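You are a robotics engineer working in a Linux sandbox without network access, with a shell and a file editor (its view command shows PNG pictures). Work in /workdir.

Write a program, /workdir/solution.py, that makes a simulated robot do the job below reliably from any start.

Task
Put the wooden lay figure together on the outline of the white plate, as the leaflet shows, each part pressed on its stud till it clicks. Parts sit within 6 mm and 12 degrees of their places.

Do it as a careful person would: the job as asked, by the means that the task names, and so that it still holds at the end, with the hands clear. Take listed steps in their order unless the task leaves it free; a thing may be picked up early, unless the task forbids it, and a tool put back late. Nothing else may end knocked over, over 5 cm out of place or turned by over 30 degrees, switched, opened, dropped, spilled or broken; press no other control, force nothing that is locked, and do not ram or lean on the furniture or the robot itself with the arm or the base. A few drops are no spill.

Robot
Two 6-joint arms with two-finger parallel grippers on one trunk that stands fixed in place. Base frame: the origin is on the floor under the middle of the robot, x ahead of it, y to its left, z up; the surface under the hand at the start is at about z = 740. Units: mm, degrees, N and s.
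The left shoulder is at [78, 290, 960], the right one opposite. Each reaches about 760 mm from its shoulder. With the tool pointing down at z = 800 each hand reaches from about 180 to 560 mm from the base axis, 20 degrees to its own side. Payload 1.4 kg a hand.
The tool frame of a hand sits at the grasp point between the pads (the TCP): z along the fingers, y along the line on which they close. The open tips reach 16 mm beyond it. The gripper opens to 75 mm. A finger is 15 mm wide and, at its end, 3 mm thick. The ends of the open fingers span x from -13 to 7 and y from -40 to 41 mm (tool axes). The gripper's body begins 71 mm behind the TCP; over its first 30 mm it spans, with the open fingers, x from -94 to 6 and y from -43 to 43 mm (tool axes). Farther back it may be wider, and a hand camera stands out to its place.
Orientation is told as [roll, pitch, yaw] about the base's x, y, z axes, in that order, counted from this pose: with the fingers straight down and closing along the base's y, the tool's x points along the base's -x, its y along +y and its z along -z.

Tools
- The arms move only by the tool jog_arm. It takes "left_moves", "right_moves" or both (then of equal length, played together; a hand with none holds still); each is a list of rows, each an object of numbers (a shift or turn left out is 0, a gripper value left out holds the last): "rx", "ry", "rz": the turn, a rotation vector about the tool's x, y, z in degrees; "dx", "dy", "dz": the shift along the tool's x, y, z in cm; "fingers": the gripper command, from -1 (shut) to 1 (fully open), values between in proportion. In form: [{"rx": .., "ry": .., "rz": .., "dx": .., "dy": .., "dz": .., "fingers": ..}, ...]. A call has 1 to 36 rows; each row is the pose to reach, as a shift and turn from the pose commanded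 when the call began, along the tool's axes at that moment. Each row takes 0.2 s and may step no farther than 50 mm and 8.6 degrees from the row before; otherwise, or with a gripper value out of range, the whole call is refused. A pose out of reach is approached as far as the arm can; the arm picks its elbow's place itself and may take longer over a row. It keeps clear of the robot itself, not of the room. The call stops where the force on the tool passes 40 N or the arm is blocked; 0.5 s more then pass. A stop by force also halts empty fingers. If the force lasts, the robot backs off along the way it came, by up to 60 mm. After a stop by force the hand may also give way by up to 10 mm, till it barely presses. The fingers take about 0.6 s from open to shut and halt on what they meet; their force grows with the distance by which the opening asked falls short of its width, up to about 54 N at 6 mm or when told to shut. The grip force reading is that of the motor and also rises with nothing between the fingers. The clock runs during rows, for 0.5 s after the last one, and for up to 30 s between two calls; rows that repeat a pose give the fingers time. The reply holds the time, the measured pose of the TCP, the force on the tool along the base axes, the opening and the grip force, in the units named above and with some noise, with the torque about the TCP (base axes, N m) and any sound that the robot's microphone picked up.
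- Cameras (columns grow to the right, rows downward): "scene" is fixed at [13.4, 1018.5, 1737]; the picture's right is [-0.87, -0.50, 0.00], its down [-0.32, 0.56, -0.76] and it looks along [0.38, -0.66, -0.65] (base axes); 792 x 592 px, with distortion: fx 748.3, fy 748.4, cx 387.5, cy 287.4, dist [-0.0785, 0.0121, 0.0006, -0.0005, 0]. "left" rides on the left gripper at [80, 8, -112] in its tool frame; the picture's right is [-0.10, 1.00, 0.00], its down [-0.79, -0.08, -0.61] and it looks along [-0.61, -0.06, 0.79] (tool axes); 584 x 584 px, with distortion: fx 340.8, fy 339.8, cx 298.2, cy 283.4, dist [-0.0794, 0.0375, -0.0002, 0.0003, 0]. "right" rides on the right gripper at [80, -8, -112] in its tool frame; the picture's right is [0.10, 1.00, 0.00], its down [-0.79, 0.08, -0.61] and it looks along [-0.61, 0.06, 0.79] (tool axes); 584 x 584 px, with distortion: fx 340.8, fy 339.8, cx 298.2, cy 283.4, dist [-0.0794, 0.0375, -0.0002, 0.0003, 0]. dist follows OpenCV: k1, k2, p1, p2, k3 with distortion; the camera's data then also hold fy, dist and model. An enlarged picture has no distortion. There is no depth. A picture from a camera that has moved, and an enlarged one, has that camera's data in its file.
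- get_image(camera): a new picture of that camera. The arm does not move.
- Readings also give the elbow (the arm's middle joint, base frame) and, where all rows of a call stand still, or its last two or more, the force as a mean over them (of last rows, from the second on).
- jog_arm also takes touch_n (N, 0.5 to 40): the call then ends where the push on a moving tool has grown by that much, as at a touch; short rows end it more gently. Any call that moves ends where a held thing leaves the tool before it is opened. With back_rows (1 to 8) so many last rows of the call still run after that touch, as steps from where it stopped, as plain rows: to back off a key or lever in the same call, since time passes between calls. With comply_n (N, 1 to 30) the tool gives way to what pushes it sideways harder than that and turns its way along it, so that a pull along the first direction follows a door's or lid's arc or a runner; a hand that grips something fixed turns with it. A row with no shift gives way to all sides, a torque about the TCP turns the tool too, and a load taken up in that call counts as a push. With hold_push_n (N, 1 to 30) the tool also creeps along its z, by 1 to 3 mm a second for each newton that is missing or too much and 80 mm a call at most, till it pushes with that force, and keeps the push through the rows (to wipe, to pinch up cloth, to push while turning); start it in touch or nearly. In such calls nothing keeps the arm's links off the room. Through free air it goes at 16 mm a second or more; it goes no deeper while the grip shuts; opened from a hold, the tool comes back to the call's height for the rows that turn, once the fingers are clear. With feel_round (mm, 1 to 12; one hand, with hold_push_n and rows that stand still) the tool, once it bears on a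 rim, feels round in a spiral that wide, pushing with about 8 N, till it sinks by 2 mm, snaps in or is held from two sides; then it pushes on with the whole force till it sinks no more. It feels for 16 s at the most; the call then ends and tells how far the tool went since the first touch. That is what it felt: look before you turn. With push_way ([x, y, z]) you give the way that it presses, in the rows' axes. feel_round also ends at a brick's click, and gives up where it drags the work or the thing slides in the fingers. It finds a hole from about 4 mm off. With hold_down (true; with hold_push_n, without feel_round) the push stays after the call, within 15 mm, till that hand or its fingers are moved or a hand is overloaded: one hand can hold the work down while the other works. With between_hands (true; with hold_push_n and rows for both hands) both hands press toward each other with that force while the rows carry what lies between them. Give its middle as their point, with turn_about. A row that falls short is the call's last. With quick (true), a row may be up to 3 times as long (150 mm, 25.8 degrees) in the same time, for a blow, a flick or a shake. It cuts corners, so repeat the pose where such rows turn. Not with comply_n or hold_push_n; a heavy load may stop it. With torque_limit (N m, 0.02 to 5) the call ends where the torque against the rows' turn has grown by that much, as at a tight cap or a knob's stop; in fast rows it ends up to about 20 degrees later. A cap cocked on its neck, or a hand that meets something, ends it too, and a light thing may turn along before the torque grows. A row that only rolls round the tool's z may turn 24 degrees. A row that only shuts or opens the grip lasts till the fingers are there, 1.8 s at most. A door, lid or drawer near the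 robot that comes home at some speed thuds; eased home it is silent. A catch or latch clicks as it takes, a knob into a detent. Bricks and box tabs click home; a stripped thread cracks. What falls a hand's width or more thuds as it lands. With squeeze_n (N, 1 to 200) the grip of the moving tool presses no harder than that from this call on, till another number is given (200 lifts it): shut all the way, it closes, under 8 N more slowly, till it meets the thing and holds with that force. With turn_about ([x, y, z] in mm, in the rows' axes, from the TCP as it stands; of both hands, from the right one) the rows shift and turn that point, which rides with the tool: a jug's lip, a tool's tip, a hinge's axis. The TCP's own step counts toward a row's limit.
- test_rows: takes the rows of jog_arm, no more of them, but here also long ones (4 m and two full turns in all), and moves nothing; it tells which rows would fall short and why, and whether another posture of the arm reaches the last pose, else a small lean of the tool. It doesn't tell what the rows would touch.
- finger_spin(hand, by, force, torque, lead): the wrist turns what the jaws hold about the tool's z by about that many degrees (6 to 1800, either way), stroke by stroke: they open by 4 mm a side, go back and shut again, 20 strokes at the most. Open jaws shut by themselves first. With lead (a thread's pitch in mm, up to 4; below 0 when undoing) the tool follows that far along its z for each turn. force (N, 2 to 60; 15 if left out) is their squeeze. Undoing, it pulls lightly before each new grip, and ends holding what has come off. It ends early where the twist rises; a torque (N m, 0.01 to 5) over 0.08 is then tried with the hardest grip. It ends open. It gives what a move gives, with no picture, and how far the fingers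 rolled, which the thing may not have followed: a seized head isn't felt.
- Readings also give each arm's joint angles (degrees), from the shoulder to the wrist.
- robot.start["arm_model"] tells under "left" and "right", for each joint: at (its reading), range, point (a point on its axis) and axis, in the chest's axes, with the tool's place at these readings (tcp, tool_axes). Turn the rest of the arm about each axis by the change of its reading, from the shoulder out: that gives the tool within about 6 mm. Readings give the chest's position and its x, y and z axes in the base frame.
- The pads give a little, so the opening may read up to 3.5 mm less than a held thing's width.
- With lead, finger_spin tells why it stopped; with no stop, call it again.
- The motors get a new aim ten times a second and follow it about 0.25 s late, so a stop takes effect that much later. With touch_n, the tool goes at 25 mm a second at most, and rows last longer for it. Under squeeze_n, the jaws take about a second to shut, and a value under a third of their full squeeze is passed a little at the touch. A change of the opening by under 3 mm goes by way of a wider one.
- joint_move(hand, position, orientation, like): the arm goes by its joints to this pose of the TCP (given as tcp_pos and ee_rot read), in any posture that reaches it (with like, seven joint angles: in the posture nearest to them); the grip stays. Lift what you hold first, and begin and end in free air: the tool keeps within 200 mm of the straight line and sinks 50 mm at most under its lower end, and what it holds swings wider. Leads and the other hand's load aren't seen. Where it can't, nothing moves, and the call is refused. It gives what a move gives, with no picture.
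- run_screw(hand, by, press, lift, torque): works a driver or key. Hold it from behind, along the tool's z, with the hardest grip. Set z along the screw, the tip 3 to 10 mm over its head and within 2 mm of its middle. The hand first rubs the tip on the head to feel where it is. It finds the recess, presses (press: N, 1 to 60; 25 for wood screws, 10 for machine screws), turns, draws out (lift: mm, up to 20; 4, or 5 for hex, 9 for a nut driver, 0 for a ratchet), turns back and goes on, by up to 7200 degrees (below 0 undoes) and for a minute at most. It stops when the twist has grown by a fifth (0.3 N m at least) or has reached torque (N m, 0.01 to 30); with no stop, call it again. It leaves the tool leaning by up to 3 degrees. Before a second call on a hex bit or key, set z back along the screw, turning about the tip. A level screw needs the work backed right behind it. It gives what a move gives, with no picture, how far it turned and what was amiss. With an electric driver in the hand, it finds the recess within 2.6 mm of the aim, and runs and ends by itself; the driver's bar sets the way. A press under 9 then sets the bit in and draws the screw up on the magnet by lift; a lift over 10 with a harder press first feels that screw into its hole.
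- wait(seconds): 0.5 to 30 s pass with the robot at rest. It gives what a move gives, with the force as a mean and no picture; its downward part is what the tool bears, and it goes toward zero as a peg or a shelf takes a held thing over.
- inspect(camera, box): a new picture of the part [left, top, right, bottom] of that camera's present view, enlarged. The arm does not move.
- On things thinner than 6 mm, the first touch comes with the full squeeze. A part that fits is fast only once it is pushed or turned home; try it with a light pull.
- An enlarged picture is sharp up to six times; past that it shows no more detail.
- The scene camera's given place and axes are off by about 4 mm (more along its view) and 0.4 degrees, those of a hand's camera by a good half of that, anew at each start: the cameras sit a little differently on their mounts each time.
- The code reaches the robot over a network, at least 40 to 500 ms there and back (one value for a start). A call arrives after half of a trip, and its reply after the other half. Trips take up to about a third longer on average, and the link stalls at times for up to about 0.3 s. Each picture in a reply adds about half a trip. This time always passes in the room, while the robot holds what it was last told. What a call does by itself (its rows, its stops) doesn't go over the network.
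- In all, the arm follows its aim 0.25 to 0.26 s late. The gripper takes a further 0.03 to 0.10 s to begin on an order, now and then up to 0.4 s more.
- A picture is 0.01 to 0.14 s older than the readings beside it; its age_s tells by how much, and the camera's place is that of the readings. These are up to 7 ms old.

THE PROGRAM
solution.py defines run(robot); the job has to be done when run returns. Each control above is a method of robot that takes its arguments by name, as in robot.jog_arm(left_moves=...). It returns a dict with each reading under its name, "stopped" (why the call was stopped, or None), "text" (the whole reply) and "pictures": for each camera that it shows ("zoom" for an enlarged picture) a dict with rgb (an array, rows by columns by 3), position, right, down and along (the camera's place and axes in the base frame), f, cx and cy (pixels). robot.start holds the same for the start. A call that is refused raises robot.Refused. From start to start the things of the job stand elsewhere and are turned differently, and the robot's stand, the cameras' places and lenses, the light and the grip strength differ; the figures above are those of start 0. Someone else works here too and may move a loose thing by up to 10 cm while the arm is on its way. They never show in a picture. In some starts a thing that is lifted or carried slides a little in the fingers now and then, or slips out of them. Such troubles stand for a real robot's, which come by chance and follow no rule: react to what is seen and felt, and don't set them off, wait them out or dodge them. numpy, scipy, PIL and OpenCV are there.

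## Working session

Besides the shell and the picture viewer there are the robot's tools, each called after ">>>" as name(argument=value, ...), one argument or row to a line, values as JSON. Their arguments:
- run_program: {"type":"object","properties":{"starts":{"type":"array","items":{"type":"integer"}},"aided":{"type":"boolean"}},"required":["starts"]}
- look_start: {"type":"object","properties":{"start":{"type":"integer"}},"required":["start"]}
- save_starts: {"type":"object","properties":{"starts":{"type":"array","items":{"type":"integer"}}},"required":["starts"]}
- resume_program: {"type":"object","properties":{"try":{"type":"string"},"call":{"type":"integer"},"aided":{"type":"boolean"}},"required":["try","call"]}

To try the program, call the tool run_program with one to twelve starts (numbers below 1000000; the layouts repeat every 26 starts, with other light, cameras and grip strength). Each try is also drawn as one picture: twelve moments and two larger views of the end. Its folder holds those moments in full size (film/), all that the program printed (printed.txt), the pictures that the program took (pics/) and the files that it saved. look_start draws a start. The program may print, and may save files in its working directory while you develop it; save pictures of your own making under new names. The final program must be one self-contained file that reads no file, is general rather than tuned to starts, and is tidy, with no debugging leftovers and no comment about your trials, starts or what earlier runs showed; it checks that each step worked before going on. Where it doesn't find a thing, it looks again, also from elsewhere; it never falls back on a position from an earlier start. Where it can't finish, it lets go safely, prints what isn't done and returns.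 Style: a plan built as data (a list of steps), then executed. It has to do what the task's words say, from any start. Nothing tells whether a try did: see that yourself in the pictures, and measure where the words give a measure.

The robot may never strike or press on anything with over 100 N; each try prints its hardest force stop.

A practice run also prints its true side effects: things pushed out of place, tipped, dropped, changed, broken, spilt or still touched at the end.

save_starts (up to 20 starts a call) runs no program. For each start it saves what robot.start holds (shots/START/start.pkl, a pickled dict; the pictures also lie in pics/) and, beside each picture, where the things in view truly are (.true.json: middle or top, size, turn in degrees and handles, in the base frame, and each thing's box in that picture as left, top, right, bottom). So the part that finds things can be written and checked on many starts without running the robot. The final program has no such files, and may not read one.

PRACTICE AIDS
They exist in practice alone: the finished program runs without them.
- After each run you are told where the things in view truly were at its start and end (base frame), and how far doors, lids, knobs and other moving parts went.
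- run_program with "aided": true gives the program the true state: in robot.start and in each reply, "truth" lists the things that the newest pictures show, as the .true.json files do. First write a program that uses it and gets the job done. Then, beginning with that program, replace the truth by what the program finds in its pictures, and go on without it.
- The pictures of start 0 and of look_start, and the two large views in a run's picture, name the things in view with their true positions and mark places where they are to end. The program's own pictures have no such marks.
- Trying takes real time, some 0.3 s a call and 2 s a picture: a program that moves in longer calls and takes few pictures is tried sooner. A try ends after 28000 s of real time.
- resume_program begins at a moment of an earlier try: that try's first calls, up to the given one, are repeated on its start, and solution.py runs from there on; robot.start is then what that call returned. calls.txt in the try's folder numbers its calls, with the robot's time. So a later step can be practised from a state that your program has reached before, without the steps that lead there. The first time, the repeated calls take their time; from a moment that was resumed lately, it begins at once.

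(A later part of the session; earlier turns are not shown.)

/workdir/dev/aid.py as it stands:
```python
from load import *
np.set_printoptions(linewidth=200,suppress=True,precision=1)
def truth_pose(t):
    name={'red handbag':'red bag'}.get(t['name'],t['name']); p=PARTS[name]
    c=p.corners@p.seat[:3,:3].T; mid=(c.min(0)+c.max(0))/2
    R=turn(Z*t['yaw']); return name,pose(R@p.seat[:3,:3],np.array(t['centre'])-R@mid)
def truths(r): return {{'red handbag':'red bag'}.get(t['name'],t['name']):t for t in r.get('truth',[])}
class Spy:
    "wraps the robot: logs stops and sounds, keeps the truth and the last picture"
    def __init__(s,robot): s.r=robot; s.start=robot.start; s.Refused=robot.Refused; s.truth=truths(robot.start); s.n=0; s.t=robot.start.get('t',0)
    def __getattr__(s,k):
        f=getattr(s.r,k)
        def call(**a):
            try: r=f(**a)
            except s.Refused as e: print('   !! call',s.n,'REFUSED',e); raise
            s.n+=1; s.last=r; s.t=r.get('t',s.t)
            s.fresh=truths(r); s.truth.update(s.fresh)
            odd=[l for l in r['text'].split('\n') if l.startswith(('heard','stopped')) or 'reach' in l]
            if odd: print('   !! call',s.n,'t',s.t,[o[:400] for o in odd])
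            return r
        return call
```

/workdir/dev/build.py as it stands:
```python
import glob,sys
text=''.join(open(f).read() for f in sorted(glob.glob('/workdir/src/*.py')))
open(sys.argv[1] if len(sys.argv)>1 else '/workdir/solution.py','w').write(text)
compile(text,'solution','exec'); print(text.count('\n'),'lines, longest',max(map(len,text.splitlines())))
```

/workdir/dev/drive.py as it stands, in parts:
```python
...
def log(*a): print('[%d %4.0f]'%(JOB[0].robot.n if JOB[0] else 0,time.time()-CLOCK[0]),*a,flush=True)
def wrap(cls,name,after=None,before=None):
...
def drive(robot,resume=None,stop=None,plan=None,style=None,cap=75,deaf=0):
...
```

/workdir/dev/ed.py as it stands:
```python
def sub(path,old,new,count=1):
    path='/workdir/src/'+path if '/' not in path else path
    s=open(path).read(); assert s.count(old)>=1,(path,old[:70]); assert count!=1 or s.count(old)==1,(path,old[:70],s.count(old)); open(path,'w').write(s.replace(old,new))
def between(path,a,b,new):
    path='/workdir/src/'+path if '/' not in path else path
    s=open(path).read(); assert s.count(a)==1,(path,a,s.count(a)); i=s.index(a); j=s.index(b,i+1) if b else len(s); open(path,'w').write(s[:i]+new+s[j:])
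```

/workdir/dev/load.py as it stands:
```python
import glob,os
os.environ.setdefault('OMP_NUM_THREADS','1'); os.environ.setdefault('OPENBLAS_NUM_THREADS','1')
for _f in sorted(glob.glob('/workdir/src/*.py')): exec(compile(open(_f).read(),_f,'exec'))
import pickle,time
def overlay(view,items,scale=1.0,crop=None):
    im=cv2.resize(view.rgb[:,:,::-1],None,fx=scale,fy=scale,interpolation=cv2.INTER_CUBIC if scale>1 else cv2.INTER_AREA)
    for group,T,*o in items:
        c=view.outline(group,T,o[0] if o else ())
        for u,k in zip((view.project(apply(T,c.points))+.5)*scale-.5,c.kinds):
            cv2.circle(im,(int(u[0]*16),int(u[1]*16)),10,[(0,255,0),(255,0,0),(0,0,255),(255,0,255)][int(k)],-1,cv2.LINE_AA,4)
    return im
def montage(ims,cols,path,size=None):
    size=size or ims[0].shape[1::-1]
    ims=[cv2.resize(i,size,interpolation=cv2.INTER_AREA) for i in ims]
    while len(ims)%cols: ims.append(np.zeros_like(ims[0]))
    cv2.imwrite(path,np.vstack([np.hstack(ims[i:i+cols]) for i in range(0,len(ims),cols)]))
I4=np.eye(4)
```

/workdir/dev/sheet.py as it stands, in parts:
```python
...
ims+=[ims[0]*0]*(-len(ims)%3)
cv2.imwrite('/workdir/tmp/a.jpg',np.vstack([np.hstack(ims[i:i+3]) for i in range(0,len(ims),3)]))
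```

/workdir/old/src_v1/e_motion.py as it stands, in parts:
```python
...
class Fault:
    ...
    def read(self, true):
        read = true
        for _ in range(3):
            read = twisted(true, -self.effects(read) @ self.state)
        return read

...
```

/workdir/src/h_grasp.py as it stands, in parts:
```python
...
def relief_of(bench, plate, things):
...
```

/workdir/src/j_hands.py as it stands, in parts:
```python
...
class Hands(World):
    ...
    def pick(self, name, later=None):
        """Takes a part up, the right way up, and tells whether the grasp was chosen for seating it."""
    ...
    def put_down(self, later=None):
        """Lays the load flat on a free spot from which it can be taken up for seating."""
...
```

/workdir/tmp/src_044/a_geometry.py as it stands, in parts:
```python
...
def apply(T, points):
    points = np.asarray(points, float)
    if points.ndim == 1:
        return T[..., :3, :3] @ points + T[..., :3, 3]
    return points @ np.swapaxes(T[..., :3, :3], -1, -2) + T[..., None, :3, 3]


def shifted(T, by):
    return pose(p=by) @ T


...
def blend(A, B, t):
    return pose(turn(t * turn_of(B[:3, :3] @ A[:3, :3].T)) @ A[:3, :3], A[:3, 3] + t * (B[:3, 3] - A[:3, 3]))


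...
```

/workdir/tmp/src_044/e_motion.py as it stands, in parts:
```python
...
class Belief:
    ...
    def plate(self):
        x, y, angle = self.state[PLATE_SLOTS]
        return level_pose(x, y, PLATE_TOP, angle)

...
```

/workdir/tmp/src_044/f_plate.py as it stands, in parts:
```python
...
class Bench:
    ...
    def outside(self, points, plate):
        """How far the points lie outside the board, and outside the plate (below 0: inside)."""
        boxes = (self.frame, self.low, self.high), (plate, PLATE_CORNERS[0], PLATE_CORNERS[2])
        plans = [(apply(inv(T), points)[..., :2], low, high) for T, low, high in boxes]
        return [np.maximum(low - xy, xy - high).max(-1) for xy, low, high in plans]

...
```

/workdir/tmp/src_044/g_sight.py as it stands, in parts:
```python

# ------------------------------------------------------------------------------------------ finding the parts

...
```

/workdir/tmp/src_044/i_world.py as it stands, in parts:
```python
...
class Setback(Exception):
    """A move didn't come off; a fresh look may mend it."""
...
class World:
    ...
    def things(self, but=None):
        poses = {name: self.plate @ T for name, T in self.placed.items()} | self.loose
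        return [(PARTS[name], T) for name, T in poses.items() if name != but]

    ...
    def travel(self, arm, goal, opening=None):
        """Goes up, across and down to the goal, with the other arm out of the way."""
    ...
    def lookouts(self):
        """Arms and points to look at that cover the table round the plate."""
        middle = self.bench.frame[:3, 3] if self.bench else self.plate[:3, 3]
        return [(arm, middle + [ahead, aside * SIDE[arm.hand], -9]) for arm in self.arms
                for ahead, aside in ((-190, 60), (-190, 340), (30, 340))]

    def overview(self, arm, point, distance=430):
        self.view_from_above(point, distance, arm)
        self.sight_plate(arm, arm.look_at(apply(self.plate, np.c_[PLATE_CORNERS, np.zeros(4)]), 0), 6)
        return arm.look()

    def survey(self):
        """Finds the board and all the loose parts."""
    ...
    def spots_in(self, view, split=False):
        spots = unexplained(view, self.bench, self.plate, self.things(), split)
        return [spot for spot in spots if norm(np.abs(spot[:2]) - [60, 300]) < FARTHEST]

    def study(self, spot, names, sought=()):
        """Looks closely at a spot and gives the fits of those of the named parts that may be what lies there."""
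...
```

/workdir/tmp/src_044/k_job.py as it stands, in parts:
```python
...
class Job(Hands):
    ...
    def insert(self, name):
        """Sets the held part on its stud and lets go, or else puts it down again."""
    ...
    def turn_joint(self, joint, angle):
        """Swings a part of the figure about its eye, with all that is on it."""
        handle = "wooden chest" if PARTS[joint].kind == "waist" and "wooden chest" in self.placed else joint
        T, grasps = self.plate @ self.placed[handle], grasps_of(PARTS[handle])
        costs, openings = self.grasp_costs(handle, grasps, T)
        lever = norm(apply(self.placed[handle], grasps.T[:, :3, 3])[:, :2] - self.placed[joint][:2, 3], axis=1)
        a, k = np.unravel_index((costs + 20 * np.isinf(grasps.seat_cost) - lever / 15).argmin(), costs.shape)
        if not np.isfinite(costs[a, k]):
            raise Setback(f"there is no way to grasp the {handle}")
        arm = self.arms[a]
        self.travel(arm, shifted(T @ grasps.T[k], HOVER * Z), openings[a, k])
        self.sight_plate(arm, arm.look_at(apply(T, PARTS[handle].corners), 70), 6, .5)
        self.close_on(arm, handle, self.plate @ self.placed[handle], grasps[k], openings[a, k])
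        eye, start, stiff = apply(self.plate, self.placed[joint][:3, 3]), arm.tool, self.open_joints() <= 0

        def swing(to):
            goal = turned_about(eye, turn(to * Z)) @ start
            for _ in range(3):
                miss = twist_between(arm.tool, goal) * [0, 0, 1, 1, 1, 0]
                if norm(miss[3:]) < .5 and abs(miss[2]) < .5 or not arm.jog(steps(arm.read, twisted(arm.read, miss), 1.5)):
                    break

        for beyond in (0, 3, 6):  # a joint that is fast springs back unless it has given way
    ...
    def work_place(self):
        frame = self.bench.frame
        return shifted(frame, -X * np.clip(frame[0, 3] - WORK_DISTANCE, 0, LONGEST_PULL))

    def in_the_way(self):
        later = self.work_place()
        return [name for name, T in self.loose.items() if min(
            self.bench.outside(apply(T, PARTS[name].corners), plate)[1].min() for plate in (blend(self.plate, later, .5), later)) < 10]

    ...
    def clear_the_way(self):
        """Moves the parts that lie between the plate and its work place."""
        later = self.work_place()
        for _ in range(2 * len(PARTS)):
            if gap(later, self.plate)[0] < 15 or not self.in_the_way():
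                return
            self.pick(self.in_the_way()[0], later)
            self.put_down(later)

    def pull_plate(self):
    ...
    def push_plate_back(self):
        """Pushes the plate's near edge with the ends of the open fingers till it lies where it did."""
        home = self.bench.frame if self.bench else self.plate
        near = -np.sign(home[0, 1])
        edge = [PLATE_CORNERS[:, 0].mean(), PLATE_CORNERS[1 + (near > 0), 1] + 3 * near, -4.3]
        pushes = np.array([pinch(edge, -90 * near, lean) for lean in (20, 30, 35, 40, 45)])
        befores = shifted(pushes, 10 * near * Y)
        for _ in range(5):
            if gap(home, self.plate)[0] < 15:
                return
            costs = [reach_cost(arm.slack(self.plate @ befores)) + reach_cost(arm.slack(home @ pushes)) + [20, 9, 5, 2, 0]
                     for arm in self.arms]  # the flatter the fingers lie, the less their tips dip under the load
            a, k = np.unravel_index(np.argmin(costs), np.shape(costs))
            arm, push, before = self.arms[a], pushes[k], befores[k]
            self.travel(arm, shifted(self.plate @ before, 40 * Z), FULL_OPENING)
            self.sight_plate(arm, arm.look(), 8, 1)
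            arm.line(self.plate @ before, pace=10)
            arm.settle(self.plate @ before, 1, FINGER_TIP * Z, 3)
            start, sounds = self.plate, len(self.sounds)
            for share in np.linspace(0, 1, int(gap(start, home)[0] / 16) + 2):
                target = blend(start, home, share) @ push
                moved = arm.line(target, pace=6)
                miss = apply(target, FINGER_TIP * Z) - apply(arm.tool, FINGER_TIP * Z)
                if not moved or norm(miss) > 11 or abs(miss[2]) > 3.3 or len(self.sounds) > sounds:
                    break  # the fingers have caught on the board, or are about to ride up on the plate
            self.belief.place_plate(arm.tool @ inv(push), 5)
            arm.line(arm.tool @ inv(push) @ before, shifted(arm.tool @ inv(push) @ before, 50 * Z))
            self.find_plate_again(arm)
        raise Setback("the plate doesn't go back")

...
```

```bash
cd /workdir && python - <<'E'
import cv2,numpy as np,glob
fs=sorted(glob.glob('runs/048_start309/film/*.png'))
ims=[]
for f in fs[:10]:
    im=cv2.imread(f); h,w=im.shape[:2]
    c=im[int(.38*h):int(.9*h),int(.3*w):int(.7*w)]; c=cv2.resize(c,None,fx=380/c.shape[1],fy=380/c.shape[1],interpolation=cv2.INTER_CUBIC)
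    cv2.putText(c,f.split('/')[-1],(4,16),0,.55,(255,255,255),1); ims.append(c)
cv2.imwrite('tmp/a.jpg',np.vstack([np.hstack(ims[:5]),np.hstack(ims[5:10])]))
print(im.shape)
E
```

```text
(400, 640, 3)
```

View /workdir/tmp/a.jpg

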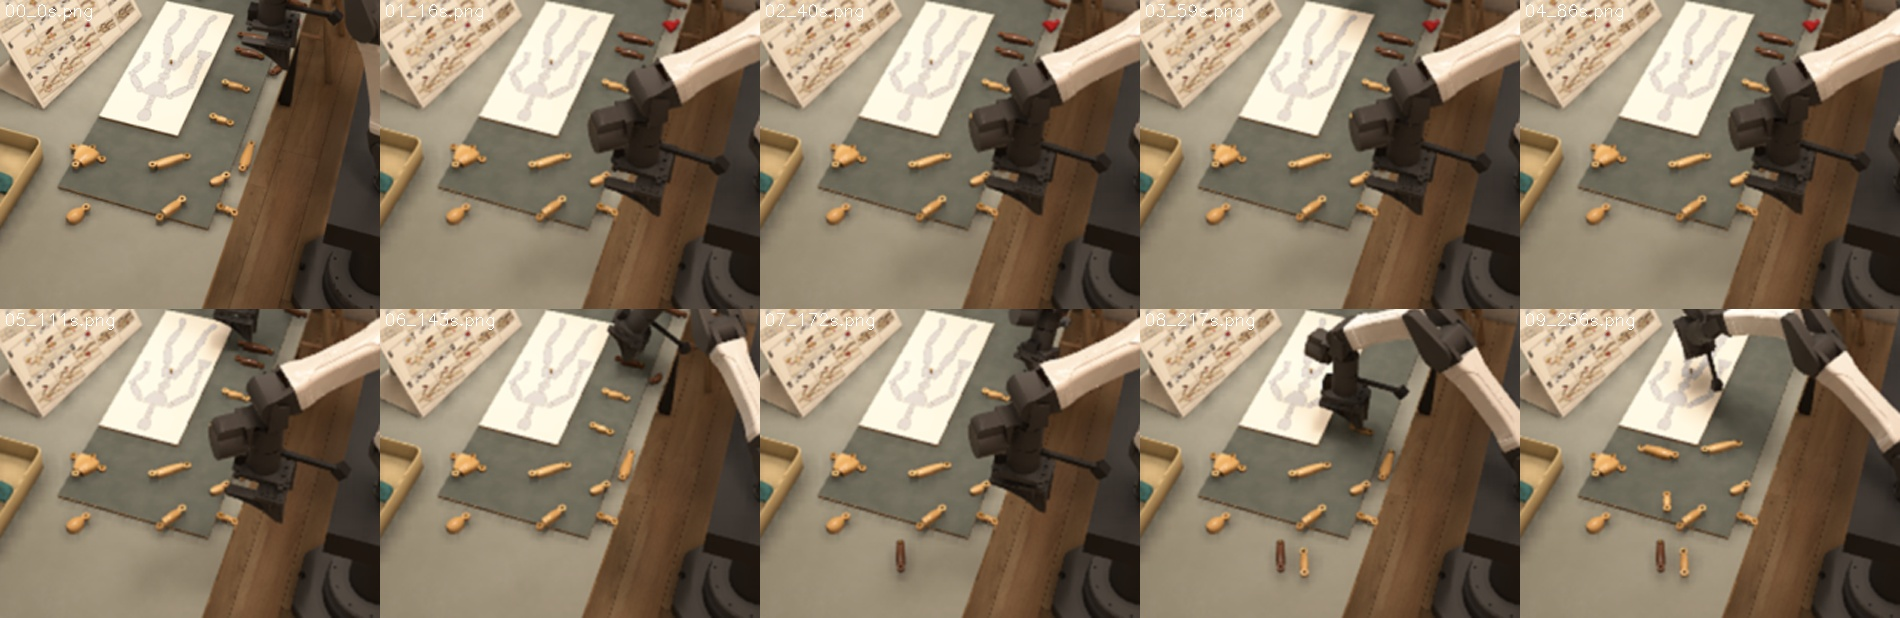

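```bash
cd /workdir && python - <<'E'
import sys; sys.path.insert(0,'dev')
from ed import *
between('k_job.py','    def in_the_way(self):','    # ------------------------------------------------------------------','''    def off_way(self, points):
        """How far points keep from the plate on its way to its work place."""
        return min(self.bench.outside(points, blend(self.plate, self.work_place(), share))[1].min() for share in (.5, 1))

    def in_the_way(self):
        return [name for name, T in self.loose.items() if self.off_way(apply(T, PARTS[name].corners)) < 10]

    def look_over_way(self):
        """Looks at the plate's way afresh; where a part has been moved there, all the parts are found anew."""
        for arm, point in self.lookouts()[::3]:
            if any(self.off_way(spot) < 40 and self.study(spot, list(PARTS)) for spot in self.spots_in(self.overview(arm, point))):
                return self.survey()

''')
sub('k_job.py','''        """Moves the parts that lie between the plate and its work place."""
        later = self.work_place()
        for _ in range(2 * len(PARTS)):
            if gap(later, self.plate)[0] < 15 or not self.in_the_way():
                return
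            self.pick(self.in_the_way()[0], later)
            self.put_down(later)
''','''        """Moves the parts that lie between the plate and its work place, till a fresh look shows none."""
        later = self.work_place()
        if gap(later, self.plate)[0] < 15:
            return
        for _ in range(2 * len(PARTS)):
            if not self.in_the_way():
                self.look_over_way()
            if not self.in_the_way():
                return
            self.pick(self.in_the_way()[0], later)
            self.put_down(later)
        raise Setback("the plate's way doesn't get clear")
''')
E
grep -n "def outside" -A16 src/*.py; grep -n "def unexplained" -A48 src/g_sight.py; ls runs/048_start309/ck
cat > solution.py <<'E'
import sys,os; sys.path.insert(0,'/workdir/dev')
from drive import *
def run(robot):
    drive(robot,resume='/workdir/runs/048_start309/ck/02_0171.pkl',plan=[0,0,('clear_the_way',),('pull_plate',)])
E
```

```text
src/c_arm.py:96:def outside_gripper(points, opening):
src/c_arm.py-97-    """How far the nearest of each set of points keeps from the gripper, its camera and its wrist."""
src/c_arm.py-98-    rear = Solid(prism([(-100, -49), (-100, 49), (105, -49), (105, 49)], -200, -88))
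src/c_arm.py-99-    return np.min([solid.depth(points).min(-1) for solid in [rear, *gripper_shape(opening).solids]], axis=0)
--
src/f_plate.py:106:    def outside(self, points, plate):
src/f_plate.py-107-        """How far the points lie outside the board, and outside the plate (below 0: inside)."""
src/f_plate.py-108-        boxes = (self.frame, self.low, self.high), (plate, PLATE_CORNERS[0], PLATE_CORNERS[2])
src/f_plate.py-109-        plans = [(apply(inv(T), points)[..., :2], low, high) for T, low, high in boxes]
src/f_plate.py-110-        return [np.maximum(low - xy, xy - high).max(-1) for xy, low, high in plans]
src/f_plate.py-111-
src/f_plate.py-112-    def level(self, points, plate, inset=0):
src/f_plate.py-113-        off_board, off_plate = self.outside(points, plate)
src/f_plate.py-114-        return np.where(off_plate < -inset, PLATE_TOP, np.where(off_board < -inset, BOARD_TOP, TABLE_TOP))
src/f_plate.py-115-
src/f_plate.py-116-    def flat_under(self, points, plate, margin):
src/f_plate.py-117-        """Whether all the points stand over one level, clear of its edges."""
src/f_plate.py-118-        sides = [(d.max(-1) < -margin, d.min(-1) > margin) for d in self.outside(points, plate)]
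src/f_plate.py-119-        return sides[1][0] | sides[1][1] & (sides[0][0] | sides[0][1])
src/f_plate.py-120-
src/f_plate.py-121-    def rested(self, part, T, plate):
src/f_plate.py-122-        corners = apply(T, part.corners)
15:def unexplained(view, bench, plate, known, split=False):
16-    """The middles of warm patches of a part's size that none of the known things accounts for."""
17-    xs, ys = np.arange(bench.low[0] - 260, bench.high[0] + 260, 1.5), np.arange(bench.edge - 15, bench.high[1] + 130, 1.5)
18-    grid = bench.grid(xs, ys, BOARD_TOP + 6)
19-    taken = bench.clutter(view, plate) | view.painted([p for shape, T in known for p in shape.pieces(T, 3)])
20-    warmth = from_above(view, np.where(taken, np.nan, view.warmth()), grid)
21-    if np.isnan(warmth).all():
22-        return []
23-    warm = (warmth - np.nanpercentile(warmth, 40) > WARM).astype(np.uint8)
24-    warm = cv2.morphologyEx(cv2.morphologyEx(warm, cv2.MORPH_CLOSE, disc(2)), cv2.MORPH_OPEN, disc(1))
25-    warm = cv2.morphologyEx(warm | cv2.morphologyEx(warm, cv2.MORPH_CLOSE, disc(7)) & np.isnan(warmth), cv2.MORPH_OPEN, disc(2))
26-    if split:
27-        bulk = cv2.dilate(cv2.morphologyEx(warm, cv2.MORPH_OPEN, disc(12)), disc(2))
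28-        warm = cv2.morphologyEx(warm & ~bulk, cv2.MORPH_OPEN, disc(3))
29-    count, labels, stats, middles = cv2.connectedComponentsWithStats(warm)
30-    return [grid[int(middles[i, 1]), int(middles[i, 0])] for i in range(1, count)
31-            if 110 < stats[i, 4] * 1.5 ** 2 < 7500 and stats[i, 2:4].max() * 1.5 < 190]
32-
33-
34-class Patch:
35-    """A warm patch in an enlarged picture, at about a pixel to the mm, and the parts that it could be."""
36-
37-    def __init__(self, view, spot, bench, plate, known, least, crowded):
38-        """least: how warm a pixel of it is; crowded: whether other things may have merged with the part."""
39-        self.view, self.bench, self.plate, self.known = view, bench, plate, known
40-        self.scale = apply(inv(view.T), spot)[2] / view.f
41-        vague = bench.clutter(view, plate) | view.blocked() | view.painted([p for s, T in known for p in s.pieces(T, 1)])
42-        chroma = self.shrunk(-np.diff(view.tone, axis=2))
43-        self.vague = self.shrunk(vague.astype(np.float32)) > .3
44-        if not self.vague.all():
45-            chroma -= np.percentile(chroma[~self.vague], 35, axis=0)
46-        warm = (chroma @ WARMTH > least) & ~self.vague
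47-        warm = cv2.morphologyEx(warm.astype(np.uint8), cv2.MORPH_CLOSE, disc(2))
48-        warm = cv2.morphologyEx(warm, cv2.MORPH_OPEN, disc(2))
49-        bridged = warm | (cv2.morphologyEx(warm, cv2.MORPH_CLOSE, disc(8)) & self.vague)
50-        count, labels = cv2.connectedComponents(bridged)
51-        rows, columns = np.nonzero(warm)
52-        away = norm(np.c_[columns, rows] - view.project(spot) * self.scale, axis=1)
53-        self.area = 0
54-        if (away < 30).any():
55-            votes = np.bincount(labels[rows, columns], np.exp(-away / 8), count)
56-            self.own = (labels == votes.argmax()) & (away.min() < 30) & (bridged > 0)
57-            self.own &= norm(np.stack(np.indices(warm.shape)[::-1], -1) - view.project(spot) * self.scale, axis=-1) < 75
58-            self.area = self.own.sum()
59-            self.image = np.where(self.own, 1, np.where(self.vague, .35, 0)).astype(np.float32)
60-            self.points = view.on_level(np.argwhere(self.own)[:, ::-1] / self.scale, spot[2])
61-            red, yellow = np.median(chroma[self.own & (warm > 0)], axis=0)
62-            hue = np.degrees(np.arctan2(yellow, red))
63-            self.colours = [c for c, fits in (("red", red > .55), ("dark", hue < 46 and red < .7), ("pale", hue > 38)) if fits]
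01_0069.pkl
02_0171.pkl
03_0185.pkl
```

>>> resume_program(
  try="048_start309",
  call=171,
)

```text
start 309: the program ran to its end; ended at 289 s after 22 calls; force stops 0; side effects: none; picture: runs/049_start309/film.png
truly, at the start (base frame, mm): wooden pelvis middle [770.0, -342.0, 750.0], turned 25.0 degrees; wooden waist middle [652.0, -311.0, 758.0], turned 92.0 degrees; wooden chest middle [708.0, 351.0, 760.0], turned 80.0 degrees; wooden neck middle [369.0, 383.0, 750.0], turned 170.0 degrees; wooden head middle [657.0, 492.0, 751.0], turned -123.0 degrees; pale thigh middle [369.0, 226.0, 750.0], turned -80.0 degrees; pale shin middle [524.0, 301.0, 758.0], turned -135.0 degrees; pale foot middle [405.0, 316.0, 757.0], turned 68.0 degrees; pale upper arm middle [478.0, 423.0, 758.0], turned 96.0 degrees; pale forearm middle [452.0, 25.0, 757.0], turned 176.0 degrees; pale hand middle [452.0, 145.0, 757.0], turned -180.0 degrees; dark thigh middle [452.0, -165.0, 759.0], turned 162.0 degrees; dark shin middle [494.0, -446.0, 758.0], turned -60.0 degrees; dark foot middle [373.0, -73.0, 748.0], turned -126.0 degrees; dark upper arm middle [452.0, -105.0, 758.0], turned 141.0 degrees; dark forearm middle [386.0, -355.0, 756.0], turned 33.0 degrees
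truly, at the end (base frame, mm): wooden pelvis middle [770.0, -342.0, 750.0], turned 25.0 degrees; wooden waist middle [652.0, -311.0, 758.0], turned 92.0 degrees; wooden chest middle [708.0, 351.0, 760.0], turned 80.0 degrees; wooden neck middle [369.0, 383.0, 750.0], turned 170.0 degrees; wooden head middle [657.0, 492.0, 751.0], turned -123.0 degrees; pale thigh middle [609.0, 275.0, 759.0], turned 9.0 degrees; pale shin middle [524.0, 301.0, 758.0], turned -135.0 degrees; pale foot middle [405.0, 316.0, 757.0], turned 68.0 degrees; pale upper arm middle [478.0, 423.0, 758.0], turned 96.0 degrees; pale forearm middle [457.0, 525.0, 748.0], turned -72.0 degrees; pale hand middle [540.0, 400.0, 757.0], turned -68.0 degrees; dark thigh middle [473.0, -332.0, 759.0], turned 49.0 degrees; dark shin middle [494.0, -446.0, 758.0], turned -60.0 degrees; dark foot middle [456.0, -497.0, 748.0], turned 96.0 degrees; dark upper arm middle [507.0, 525.0, 749.0], turned -107.0 degrees; dark forearm middle [386.0, -355.0, 755.0], turned 33.0 degrees
step 3 placed 0 open 0 snaps 0 pops 0 off 0.0 mm 0.0 deg calls 193 real 62 cpu 2 mem 186
```

```bash
cd /workdir && cp tmp/src_044/k_job.py src/k_job.py && python - <<'E'
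import sys; sys.path.insert(0,'dev')
from ed import *
between('k_job.py','    def in_the_way(self):','    # ------------------------------------------------------------------','''    def off_way(self, points):
        """How far points keep from the plate on its way to its work place."""
        return min(self.bench.outside(points, blend(self.plate, self.work_place(), share))[1].min() for share in (.5, 1))

    def in_the_way(self):
        return [name for name, T in self.loose.items() if self.off_way(apply(T, PARTS[name].corners)) < 10]

    def way_is_clear(self, arm):
        """Looks over the plate's way; where a part has been moved there, all the parts are found anew."""
        view = self.overview(arm, self.plate[:3, 3] - 185 * X, 450)
        if any(self.off_way(spot) < 40 and self.study(spot, list(PARTS)) for spot in self.spots_in(view)):
            self.survey()
        return not self.in_the_way()

''')
sub('k_job.py','''        for _ in range(3):
            if gap(later, self.plate)[0] < 15:
                return
            relief = relief_of(self.bench, self.plate, self.things())
''','''        for _ in range(5):
            if gap(later, self.plate)[0] < 15:
                return
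            relief = relief_of(self.bench, self.plate, self.things())
''')
sub('k_job.py','''            arm = self.arms[a]
            self.travel(arm, shifted(self.plate @ grasps.T[k], HOVER * Z), 25)
''','''            arm = self.arms[a]
            if not self.way_is_clear(arm):
                self.clear_the_way()
                continue
            self.travel(arm, shifted(self.plate @ grasps.T[k], HOVER * Z), 25)
''')
E
cat > solution.py <<'E'
import sys,os; sys.path.insert(0,'/workdir/dev')
from drive import *
import drive as D
def a_over(s,r,arm,point,*a): log('   overview',arm.hand,point.round(),'spots',[p.round() for p in s.spots_in(r)] if s.bench else None); cv2.imwrite('over_%04d.jpg'%s.robot.n,r.rgb[:,:,::-1])
wrap(World,'overview',a_over)
def run(robot):
    drive(robot,resume='/workdir/runs/048_start309/ck/02_0171.pkl',plan=[0,0,('pull_plate',)])
E
```

```text
(no output)
```

>>> resume_program(
  try="048_start309",
  call=173,
)

```text
start 309: the program ran to its end; ended at 275 s after 31 calls; force stops 0; side effects: none; picture: runs/050_start309/film.png
truly, at the start (base frame, mm): wooden pelvis middle [770.0, -342.0, 750.0], turned 25.0 degrees; wooden waist middle [652.0, -311.0, 758.0], turned 92.0 degrees; wooden chest middle [708.0, 351.0, 760.0], turned 80.0 degrees; wooden neck middle [369.0, 383.0, 750.0], turned 170.0 degrees; wooden head middle [657.0, 492.0, 751.0], turned -123.0 degrees; pale thigh middle [369.0, 226.0, 750.0], turned -80.0 degrees; pale shin middle [524.0, 301.0, 758.0], turned -135.0 degrees; pale foot middle [405.0, 316.0, 757.0], turned 68.0 degrees; pale upper arm middle [478.0, 423.0, 758.0], turned 96.0 degrees; pale forearm middle [452.0, 25.0, 757.0], turned 176.0 degrees; pale hand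 middle [452.0, 145.0, 757.0], turned -180.0 degrees; dark thigh middle [452.0, -165.0, 759.0], turned 162.0 degrees; dark shin middle [494.0, -446.0, 758.0], turned -60.0 degrees; dark foot middle [373.0, -73.0, 748.0], turned -126.0 degrees; dark upper arm middle [452.0, -105.0, 758.0], turned 141.0 degrees; dark forearm middle [386.0, -355.0, 756.0], turned 33.0 degrees
truly, at the end (base frame, mm): wooden pelvis middle [770.0, -342.0, 750.0], turned 25.0 degrees; wooden waist middle [652.0, -311.0, 758.0], turned 92.0 degrees; wooden chest middle [708.0, 351.0, 760.0], turned 80.0 degrees; wooden neck middle [369.0, 383.0, 750.0], turned 170.0 degrees; wooden head middle [657.0, 492.0, 751.0], turned -123.0 degrees; pale thigh middle [609.0, 275.0, 759.0], turned 9.0 degrees; pale shin middle [479.0, 212.0, 758.0], turned -140.0 degrees; pale foot middle [405.0, 316.0, 757.0], turned 68.0 degrees; pale upper arm middle [478.0, 423.0, 758.0], turned 96.0 degrees; pale forearm middle [457.0, 525.0, 748.0], turned -72.0 degrees; pale hand middle [540.0, 400.0, 757.0], turned -68.0 degrees; dark thigh middle [473.0, -332.0, 759.0], turned 49.0 degrees; dark shin middle [494.0, -446.0, 758.0], turned -60.0 degrees; dark foot middle [456.0, -497.0, 748.0], turned 96.0 degrees; dark upper arm middle [507.0, 525.0, 749.0], turned -107.0 degrees; dark forearm middle [386.0, -355.0, 755.0], turned 33.0 degrees
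step 2 placed 0 open 0 snaps 0 pops 0 off 0.0 mm 0.0 deg calls 190 real 38 cpu 5 mem 206 | GAVE UP
```

```bash
cd /workdir && cut -c1-260 runs/050_start309/log.txt | head -60; ls runs/050_start309
```

```text
[172    1] STEP 2 pull_plate []
[174    6]    sight l True 0.88/2664 [ 0.1 -0.2 -0.2  0.9 -0.1  0.4]
[175    7]    overview left [449. -19. 758.] spots [array([480., 191., 755.])]
   !! call 175 REFUSED row 1 steps farther than a row can; nothing moved
Setback: row 1 steps farther than a row can; nothing moved.
[177   11]    sight l True 0.89/2686 [-0.   0.   0.2 -0.8  0.3 -0.4]
[178   12]    overview left [449. -19. 758.] spots [array([483., 193., 755.])]
   !! call 178 REFUSED row 1 steps farther than a row can; nothing moved
Setback: row 1 steps farther than a row can; nothing moved.
[180   17]    sight l True 0.89/2666 [-0.  -0.   0.  -0.1  0.1  0. ]
[181   18]    overview left [449. -19. 758.] spots [array([481., 193., 755.])]
   !! call 181 REFUSED row 1 steps farther than a row can; nothing moved
Setback: row 1 steps farther than a row can; nothing moved.
[183   24]    sight l True 0.89/2690 [ 0.  -0.   0.  -0.1  0.1 -0.1]
[184   25]    overview left [449. -19. 758.] spots [array([481., 191., 755.])]
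   !! call 184 REFUSED row 1 steps farther than a row can; nothing moved
Setback: row 1 steps farther than a row can; nothing moved.
[186   29]    sight l True 0.89/2672 [-0. -0.  0. -0.  0.  0.]
[187   30]    overview left [449. -19. 758.] spots [array([481., 191., 755.])]
   !! call 187 REFUSED row 1 steps farther than a row can; nothing moved
Setback: row 1 steps farther than a row can; nothing moved.
[189   34]    sight l True 0.86/2702 [-0.  -0.  -0.   0.   0.1  0. ]
[190   36]    overview left [449. -19. 758.] spots [array([481., 191., 755.])]
   !! call 190 REFUSED row 1 steps farther than a row can; nothing moved
Setback: row 1 steps farther than a row can; nothing moved.
   !! call 190 REFUSED row 1 steps farther than a row can; nothing moved
Setback: row 1 steps farther than a row can; nothing moved.
   !! call 190 REFUSED row 1 steps farther than a row can; nothing moved
Setback: row 1 steps farther than a row can; nothing moved.
   !! call 190 REFUSED row 1 steps farther than a row can; nothing moved
Setback: row 1 steps farther than a row can; nothing moved.
   !! call 190 REFUSED row 1 steps farther than a row can; nothing moved
Setback: row 1 steps farther than a row can; nothing moved.
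   !! call 190 REFUSED row 1 steps farther than a row can; nothing moved
Setback: row 1 steps farther than a row can; nothing moved.
   !! call 190 REFUSED row 1 steps farther than a row can; nothing moved
Setback: row 1 steps farther than a row can; nothing moved.
calls.txt
ck
film
film.png
log.txt
over_0175.jpg
over_0178.jpg
over_0181.jpg
over_0184.jpg
over_0187.jpg
over_0190.jpg
pics
printed.txt
solution.py
```

```bash
cd /workdir && cat > solution.py <<'E'
import sys,os; sys.path.insert(0,'/workdir/dev')
from drive import *
import drive as D
def a_over(s,r,arm,point,*a): log('   overview',arm.hand,point.round(),'spots',[p.round() for p in s.spots_in(r)] if s.bench else None); cv2.imwrite('over_%04d.jpg'%s.robot.n,r.rgb[:,:,::-1])
wrap(World,'overview',a_over)
_r=D.restore
def restore(robot,path):
    job,i=_r(robot,path)
    for a in job.arms: a.aim=a.read
    return job,i
D.restore=restore
def run(robot):
    drive(robot,resume='/workdir/runs/048_start309/ck/02_0171.pkl',plan=[0,0,('pull_plate',)])
E
```

```text
(no output)
```

>>> resume_program(
  try="048_start309",
  call=173,
)

```text
start 309: the program ran to its end; ended at 368 s after 92 calls; force stops 0; side effects: none; picture: runs/051_start309/film.png
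truly, at the start (base frame, mm): wooden pelvis middle [770.0, -342.0, 750.0], turned 25.0 degrees; wooden waist middle [652.0, -311.0, 758.0], turned 92.0 degrees; wooden chest middle [708.0, 351.0, 760.0], turned 80.0 degrees; wooden neck middle [369.0, 383.0, 750.0], turned 170.0 degrees; wooden head middle [657.0, 492.0, 751.0], turned -123.0 degrees; pale thigh middle [369.0, 226.0, 750.0], turned -80.0 degrees; pale shin middle [524.0, 301.0, 758.0], turned -135.0 degrees; pale foot middle [405.0, 316.0, 757.0], turned 68.0 degrees; pale upper arm middle [478.0, 423.0, 758.0], turned 96.0 degrees; pale forearm middle [452.0, 25.0, 757.0], turned 176.0 degrees; pale hand middle [452.0, 145.0, 757.0], turned -180.0 degrees; dark thigh middle [452.0, -165.0, 759.0], turned 162.0 degrees; dark shin middle [494.0, -446.0, 758.0], turned -60.0 degrees; dark foot middle [373.0, -73.0, 748.0], turned -126.0 degrees; dark upper arm middle [452.0, -105.0, 758.0], turned 141.0 degrees; dark forearm middle [386.0, -355.0, 756.0], turned 33.0 degrees
truly, at the end (base frame, mm): wooden pelvis middle [770.0, -342.0, 750.0], turned 25.0 degrees; wooden waist middle [652.0, -311.0, 758.0], turned 92.0 degrees; wooden chest middle [708.0, 351.0, 760.0], turned 80.0 degrees; wooden neck middle [369.0, 383.0, 750.0], turned 170.0 degrees; wooden head middle [657.0, 492.0, 751.0], turned -123.0 degrees; pale thigh middle [609.0, 275.0, 759.0], turned 9.0 degrees; pale shin middle [508.0, 317.0, 758.0], turned 94.0 degrees; pale foot middle [405.0, 316.0, 757.0], turned 68.0 degrees; pale upper arm middle [478.0, 423.0, 758.0], turned 96.0 degrees; pale forearm middle [457.0, 525.0, 748.0], turned -72.0 degrees; pale hand middle [540.0, 400.0, 757.0], turned -68.0 degrees; dark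 thigh middle [473.0, -332.0, 759.0], turned 49.0 degrees; dark shin middle [494.0, -446.0, 758.0], turned -60.0 degrees; dark foot middle [456.0, -497.0, 748.0], turned 96.0 degrees; dark upper arm middle [507.0, 525.0, 749.0], turned -107.0 degrees; dark forearm middle [386.0, -355.0, 755.0], turned 33.0 degrees
step 2 placed 0 open 0 snaps 0 pops 0 off 0.0 mm 0.0 deg calls 263 real 206 cpu 19 mem 277
```

View /workdir/runs/050_start309/over_0175.jpg

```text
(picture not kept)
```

```bash
cd /workdir && grep -v "sight\|EYE" runs/051_start309/log.txt | cut -c1-170 | head -50; python dev/build.py; cp solution.py tmp/solution_final_b.py; cp -r src tmp/src_052; wc -l solution.py; python -c "import ast;ast.parse(open('solution.py').read())"; awk 'length>140' solution.py | wc -l
```

```text
[172    1] STEP 2 pull_plate []
[175    8]    overview left [449. -19. 758.] spots [array([486., 197., 755.])]
[177   13]    study [486. 197. 755.] [('pale shin', 0.86, 0.92, 0), ('pale thigh', 0.54, 0.7, 1)]
[180   19]    overview left [444.  41. 749.] spots [array([484., 196., 755.])]
[183   24]    overview left [444. 321. 749.] spots [array([484., 194., 755.])]
[186   29]    overview left [664. 321. 749.] spots []
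[190   37]    overview right [444. -79. 749.] spots [array([486., 197., 755.])]
[193   42]    overview right [ 444. -359.  749.] spots []
[196   47]    overview right [ 664. -359.  749.] spots []
[198   51]    study [ 459. -514.  755.] [('dark foot', 0.93, 0.91, 0), ('dark hand', 0.56, 0.73, 0)]
[199   52]    study [ 502. -464.  755.] [('dark shin', 0.79, 0.85, 1), ('dark upper arm', 0.49, 0.62, 0)]
[201   54]    study [ 669. -414.  755.] [('dark hand', 0.9, 0.92, 0), ('dark foot', 0.59, 0.75, 1)]
[203   57]    study [ 552. -410.  755.] [('red bag', 0.81, 0.88, 1)]
[205   60]    study [ 394. -373.  755.] [('dark forearm', 0.67, 0.78, 27), ('dark hand', 0.56, 0.64, 20)]
[207   68]    study [ 767. -358.  755.] [('wooden pelvis', 0.67, 0.8, 0)]
[209   75]    study [ 481. -352.  755.] [('dark thigh', 0.8, 0.88, 0), ('dark shin', 0.51, 0.67, 0)]
[211   78]    study [ 662. -330.  755.] [('wooden waist', 0.76, 0.84, 0)]
[213   81]    study [ 779. -314.  755.] []
[216   89]    study [484. 194. 755.] [('pale shin', 0.85, 0.91, 0), ('pale thigh', 0.56, 0.71, 1)]
[217   90]    study [614. 256. 755.] [('pale thigh', 0.84, 0.9, 0)]
[219   93]    study [412. 299. 755.] [('pale foot', 0.91, 0.85, 0)]
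[221   99]    study [711. 330. 755.] [('wooden chest', 0.71, 0.79, 0)]
[223  107]    study [369. 365. 755.] [('wooden neck', 0.84, 0.77, 20)]
[225  111]    study [549. 373. 755.] [('pale hand', 0.86, 0.9, 0), ('pale foot', 0.57, 0.68, 0)]
[227  113]    study [483. 403. 755.] [('pale upper arm', 0.88, 0.88, 0)]
[229  117]    study [655. 470. 755.] [('wooden head', 0.83, 0.89, 0)]
[231  121]    study [456. 505. 755.] [('pale forearm', 0.84, 0.9, 0)]
[232  123]    study [505. 505. 755.] [('dark upper arm', 0.8, 0.87, 0), ('dark forearm', 0.46, 0.63, 0)]
[232  124]    spot cost 6.1 [512. 258. 749.]
[232  124]  plan pale shin left at [517. 220. 750.] tilt 1 tip [27.4 -0.   3. ] lean -0 w 20.0 open 36.0 cost 0.2 slack 39 staged
[234  129]    refit pale shin 0.89/415 [ 0.3  0.7 -0.1 -0.8 -0.7 -0.1]
[238  138]    grip 0.0 -> 17.9 [ 1.6 -0.2  0.7] aim [ 0.4  0.4  0.4 -1.3 -0.1  2.9]
[240  141]    load True 0.85/345 [-6.6 -0.2  0.8  0.2 -0.7  1.4]
[240  142]    spot cost 11.3 [512. 258. 749.]
[242  155]    load True 0.82/341 [-0.1  0.1  0.2 -0.  -0.1 -0.1]
[244  161]    grip 28.4 -> 28.7 [-0.1  0.7 -1. ] aim [ 0.2  0.4  0.2 -3.1 -0.7  2. ]
[246  164]    refit pale shin 0.81/418 [-0.3  0.2  0.5 -1.  -0.1  1. ]
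[249  171]    overview left [449. -19. 758.] spots []
[255  184]    grip 0.0 -> 5.4 [-2.1  1.2  0.2] aim [ 0.3  0.3  0.1 -0.7 -1.6  1.8]
[260  201]    grip 25.0 -> 25.3 [ 0.1 -1.1 -0.6] aim [-0.4  0.6  0.1 -2.2 -2.9  3.9]
2554 lines, longest 138
2554 solution.py
0
```

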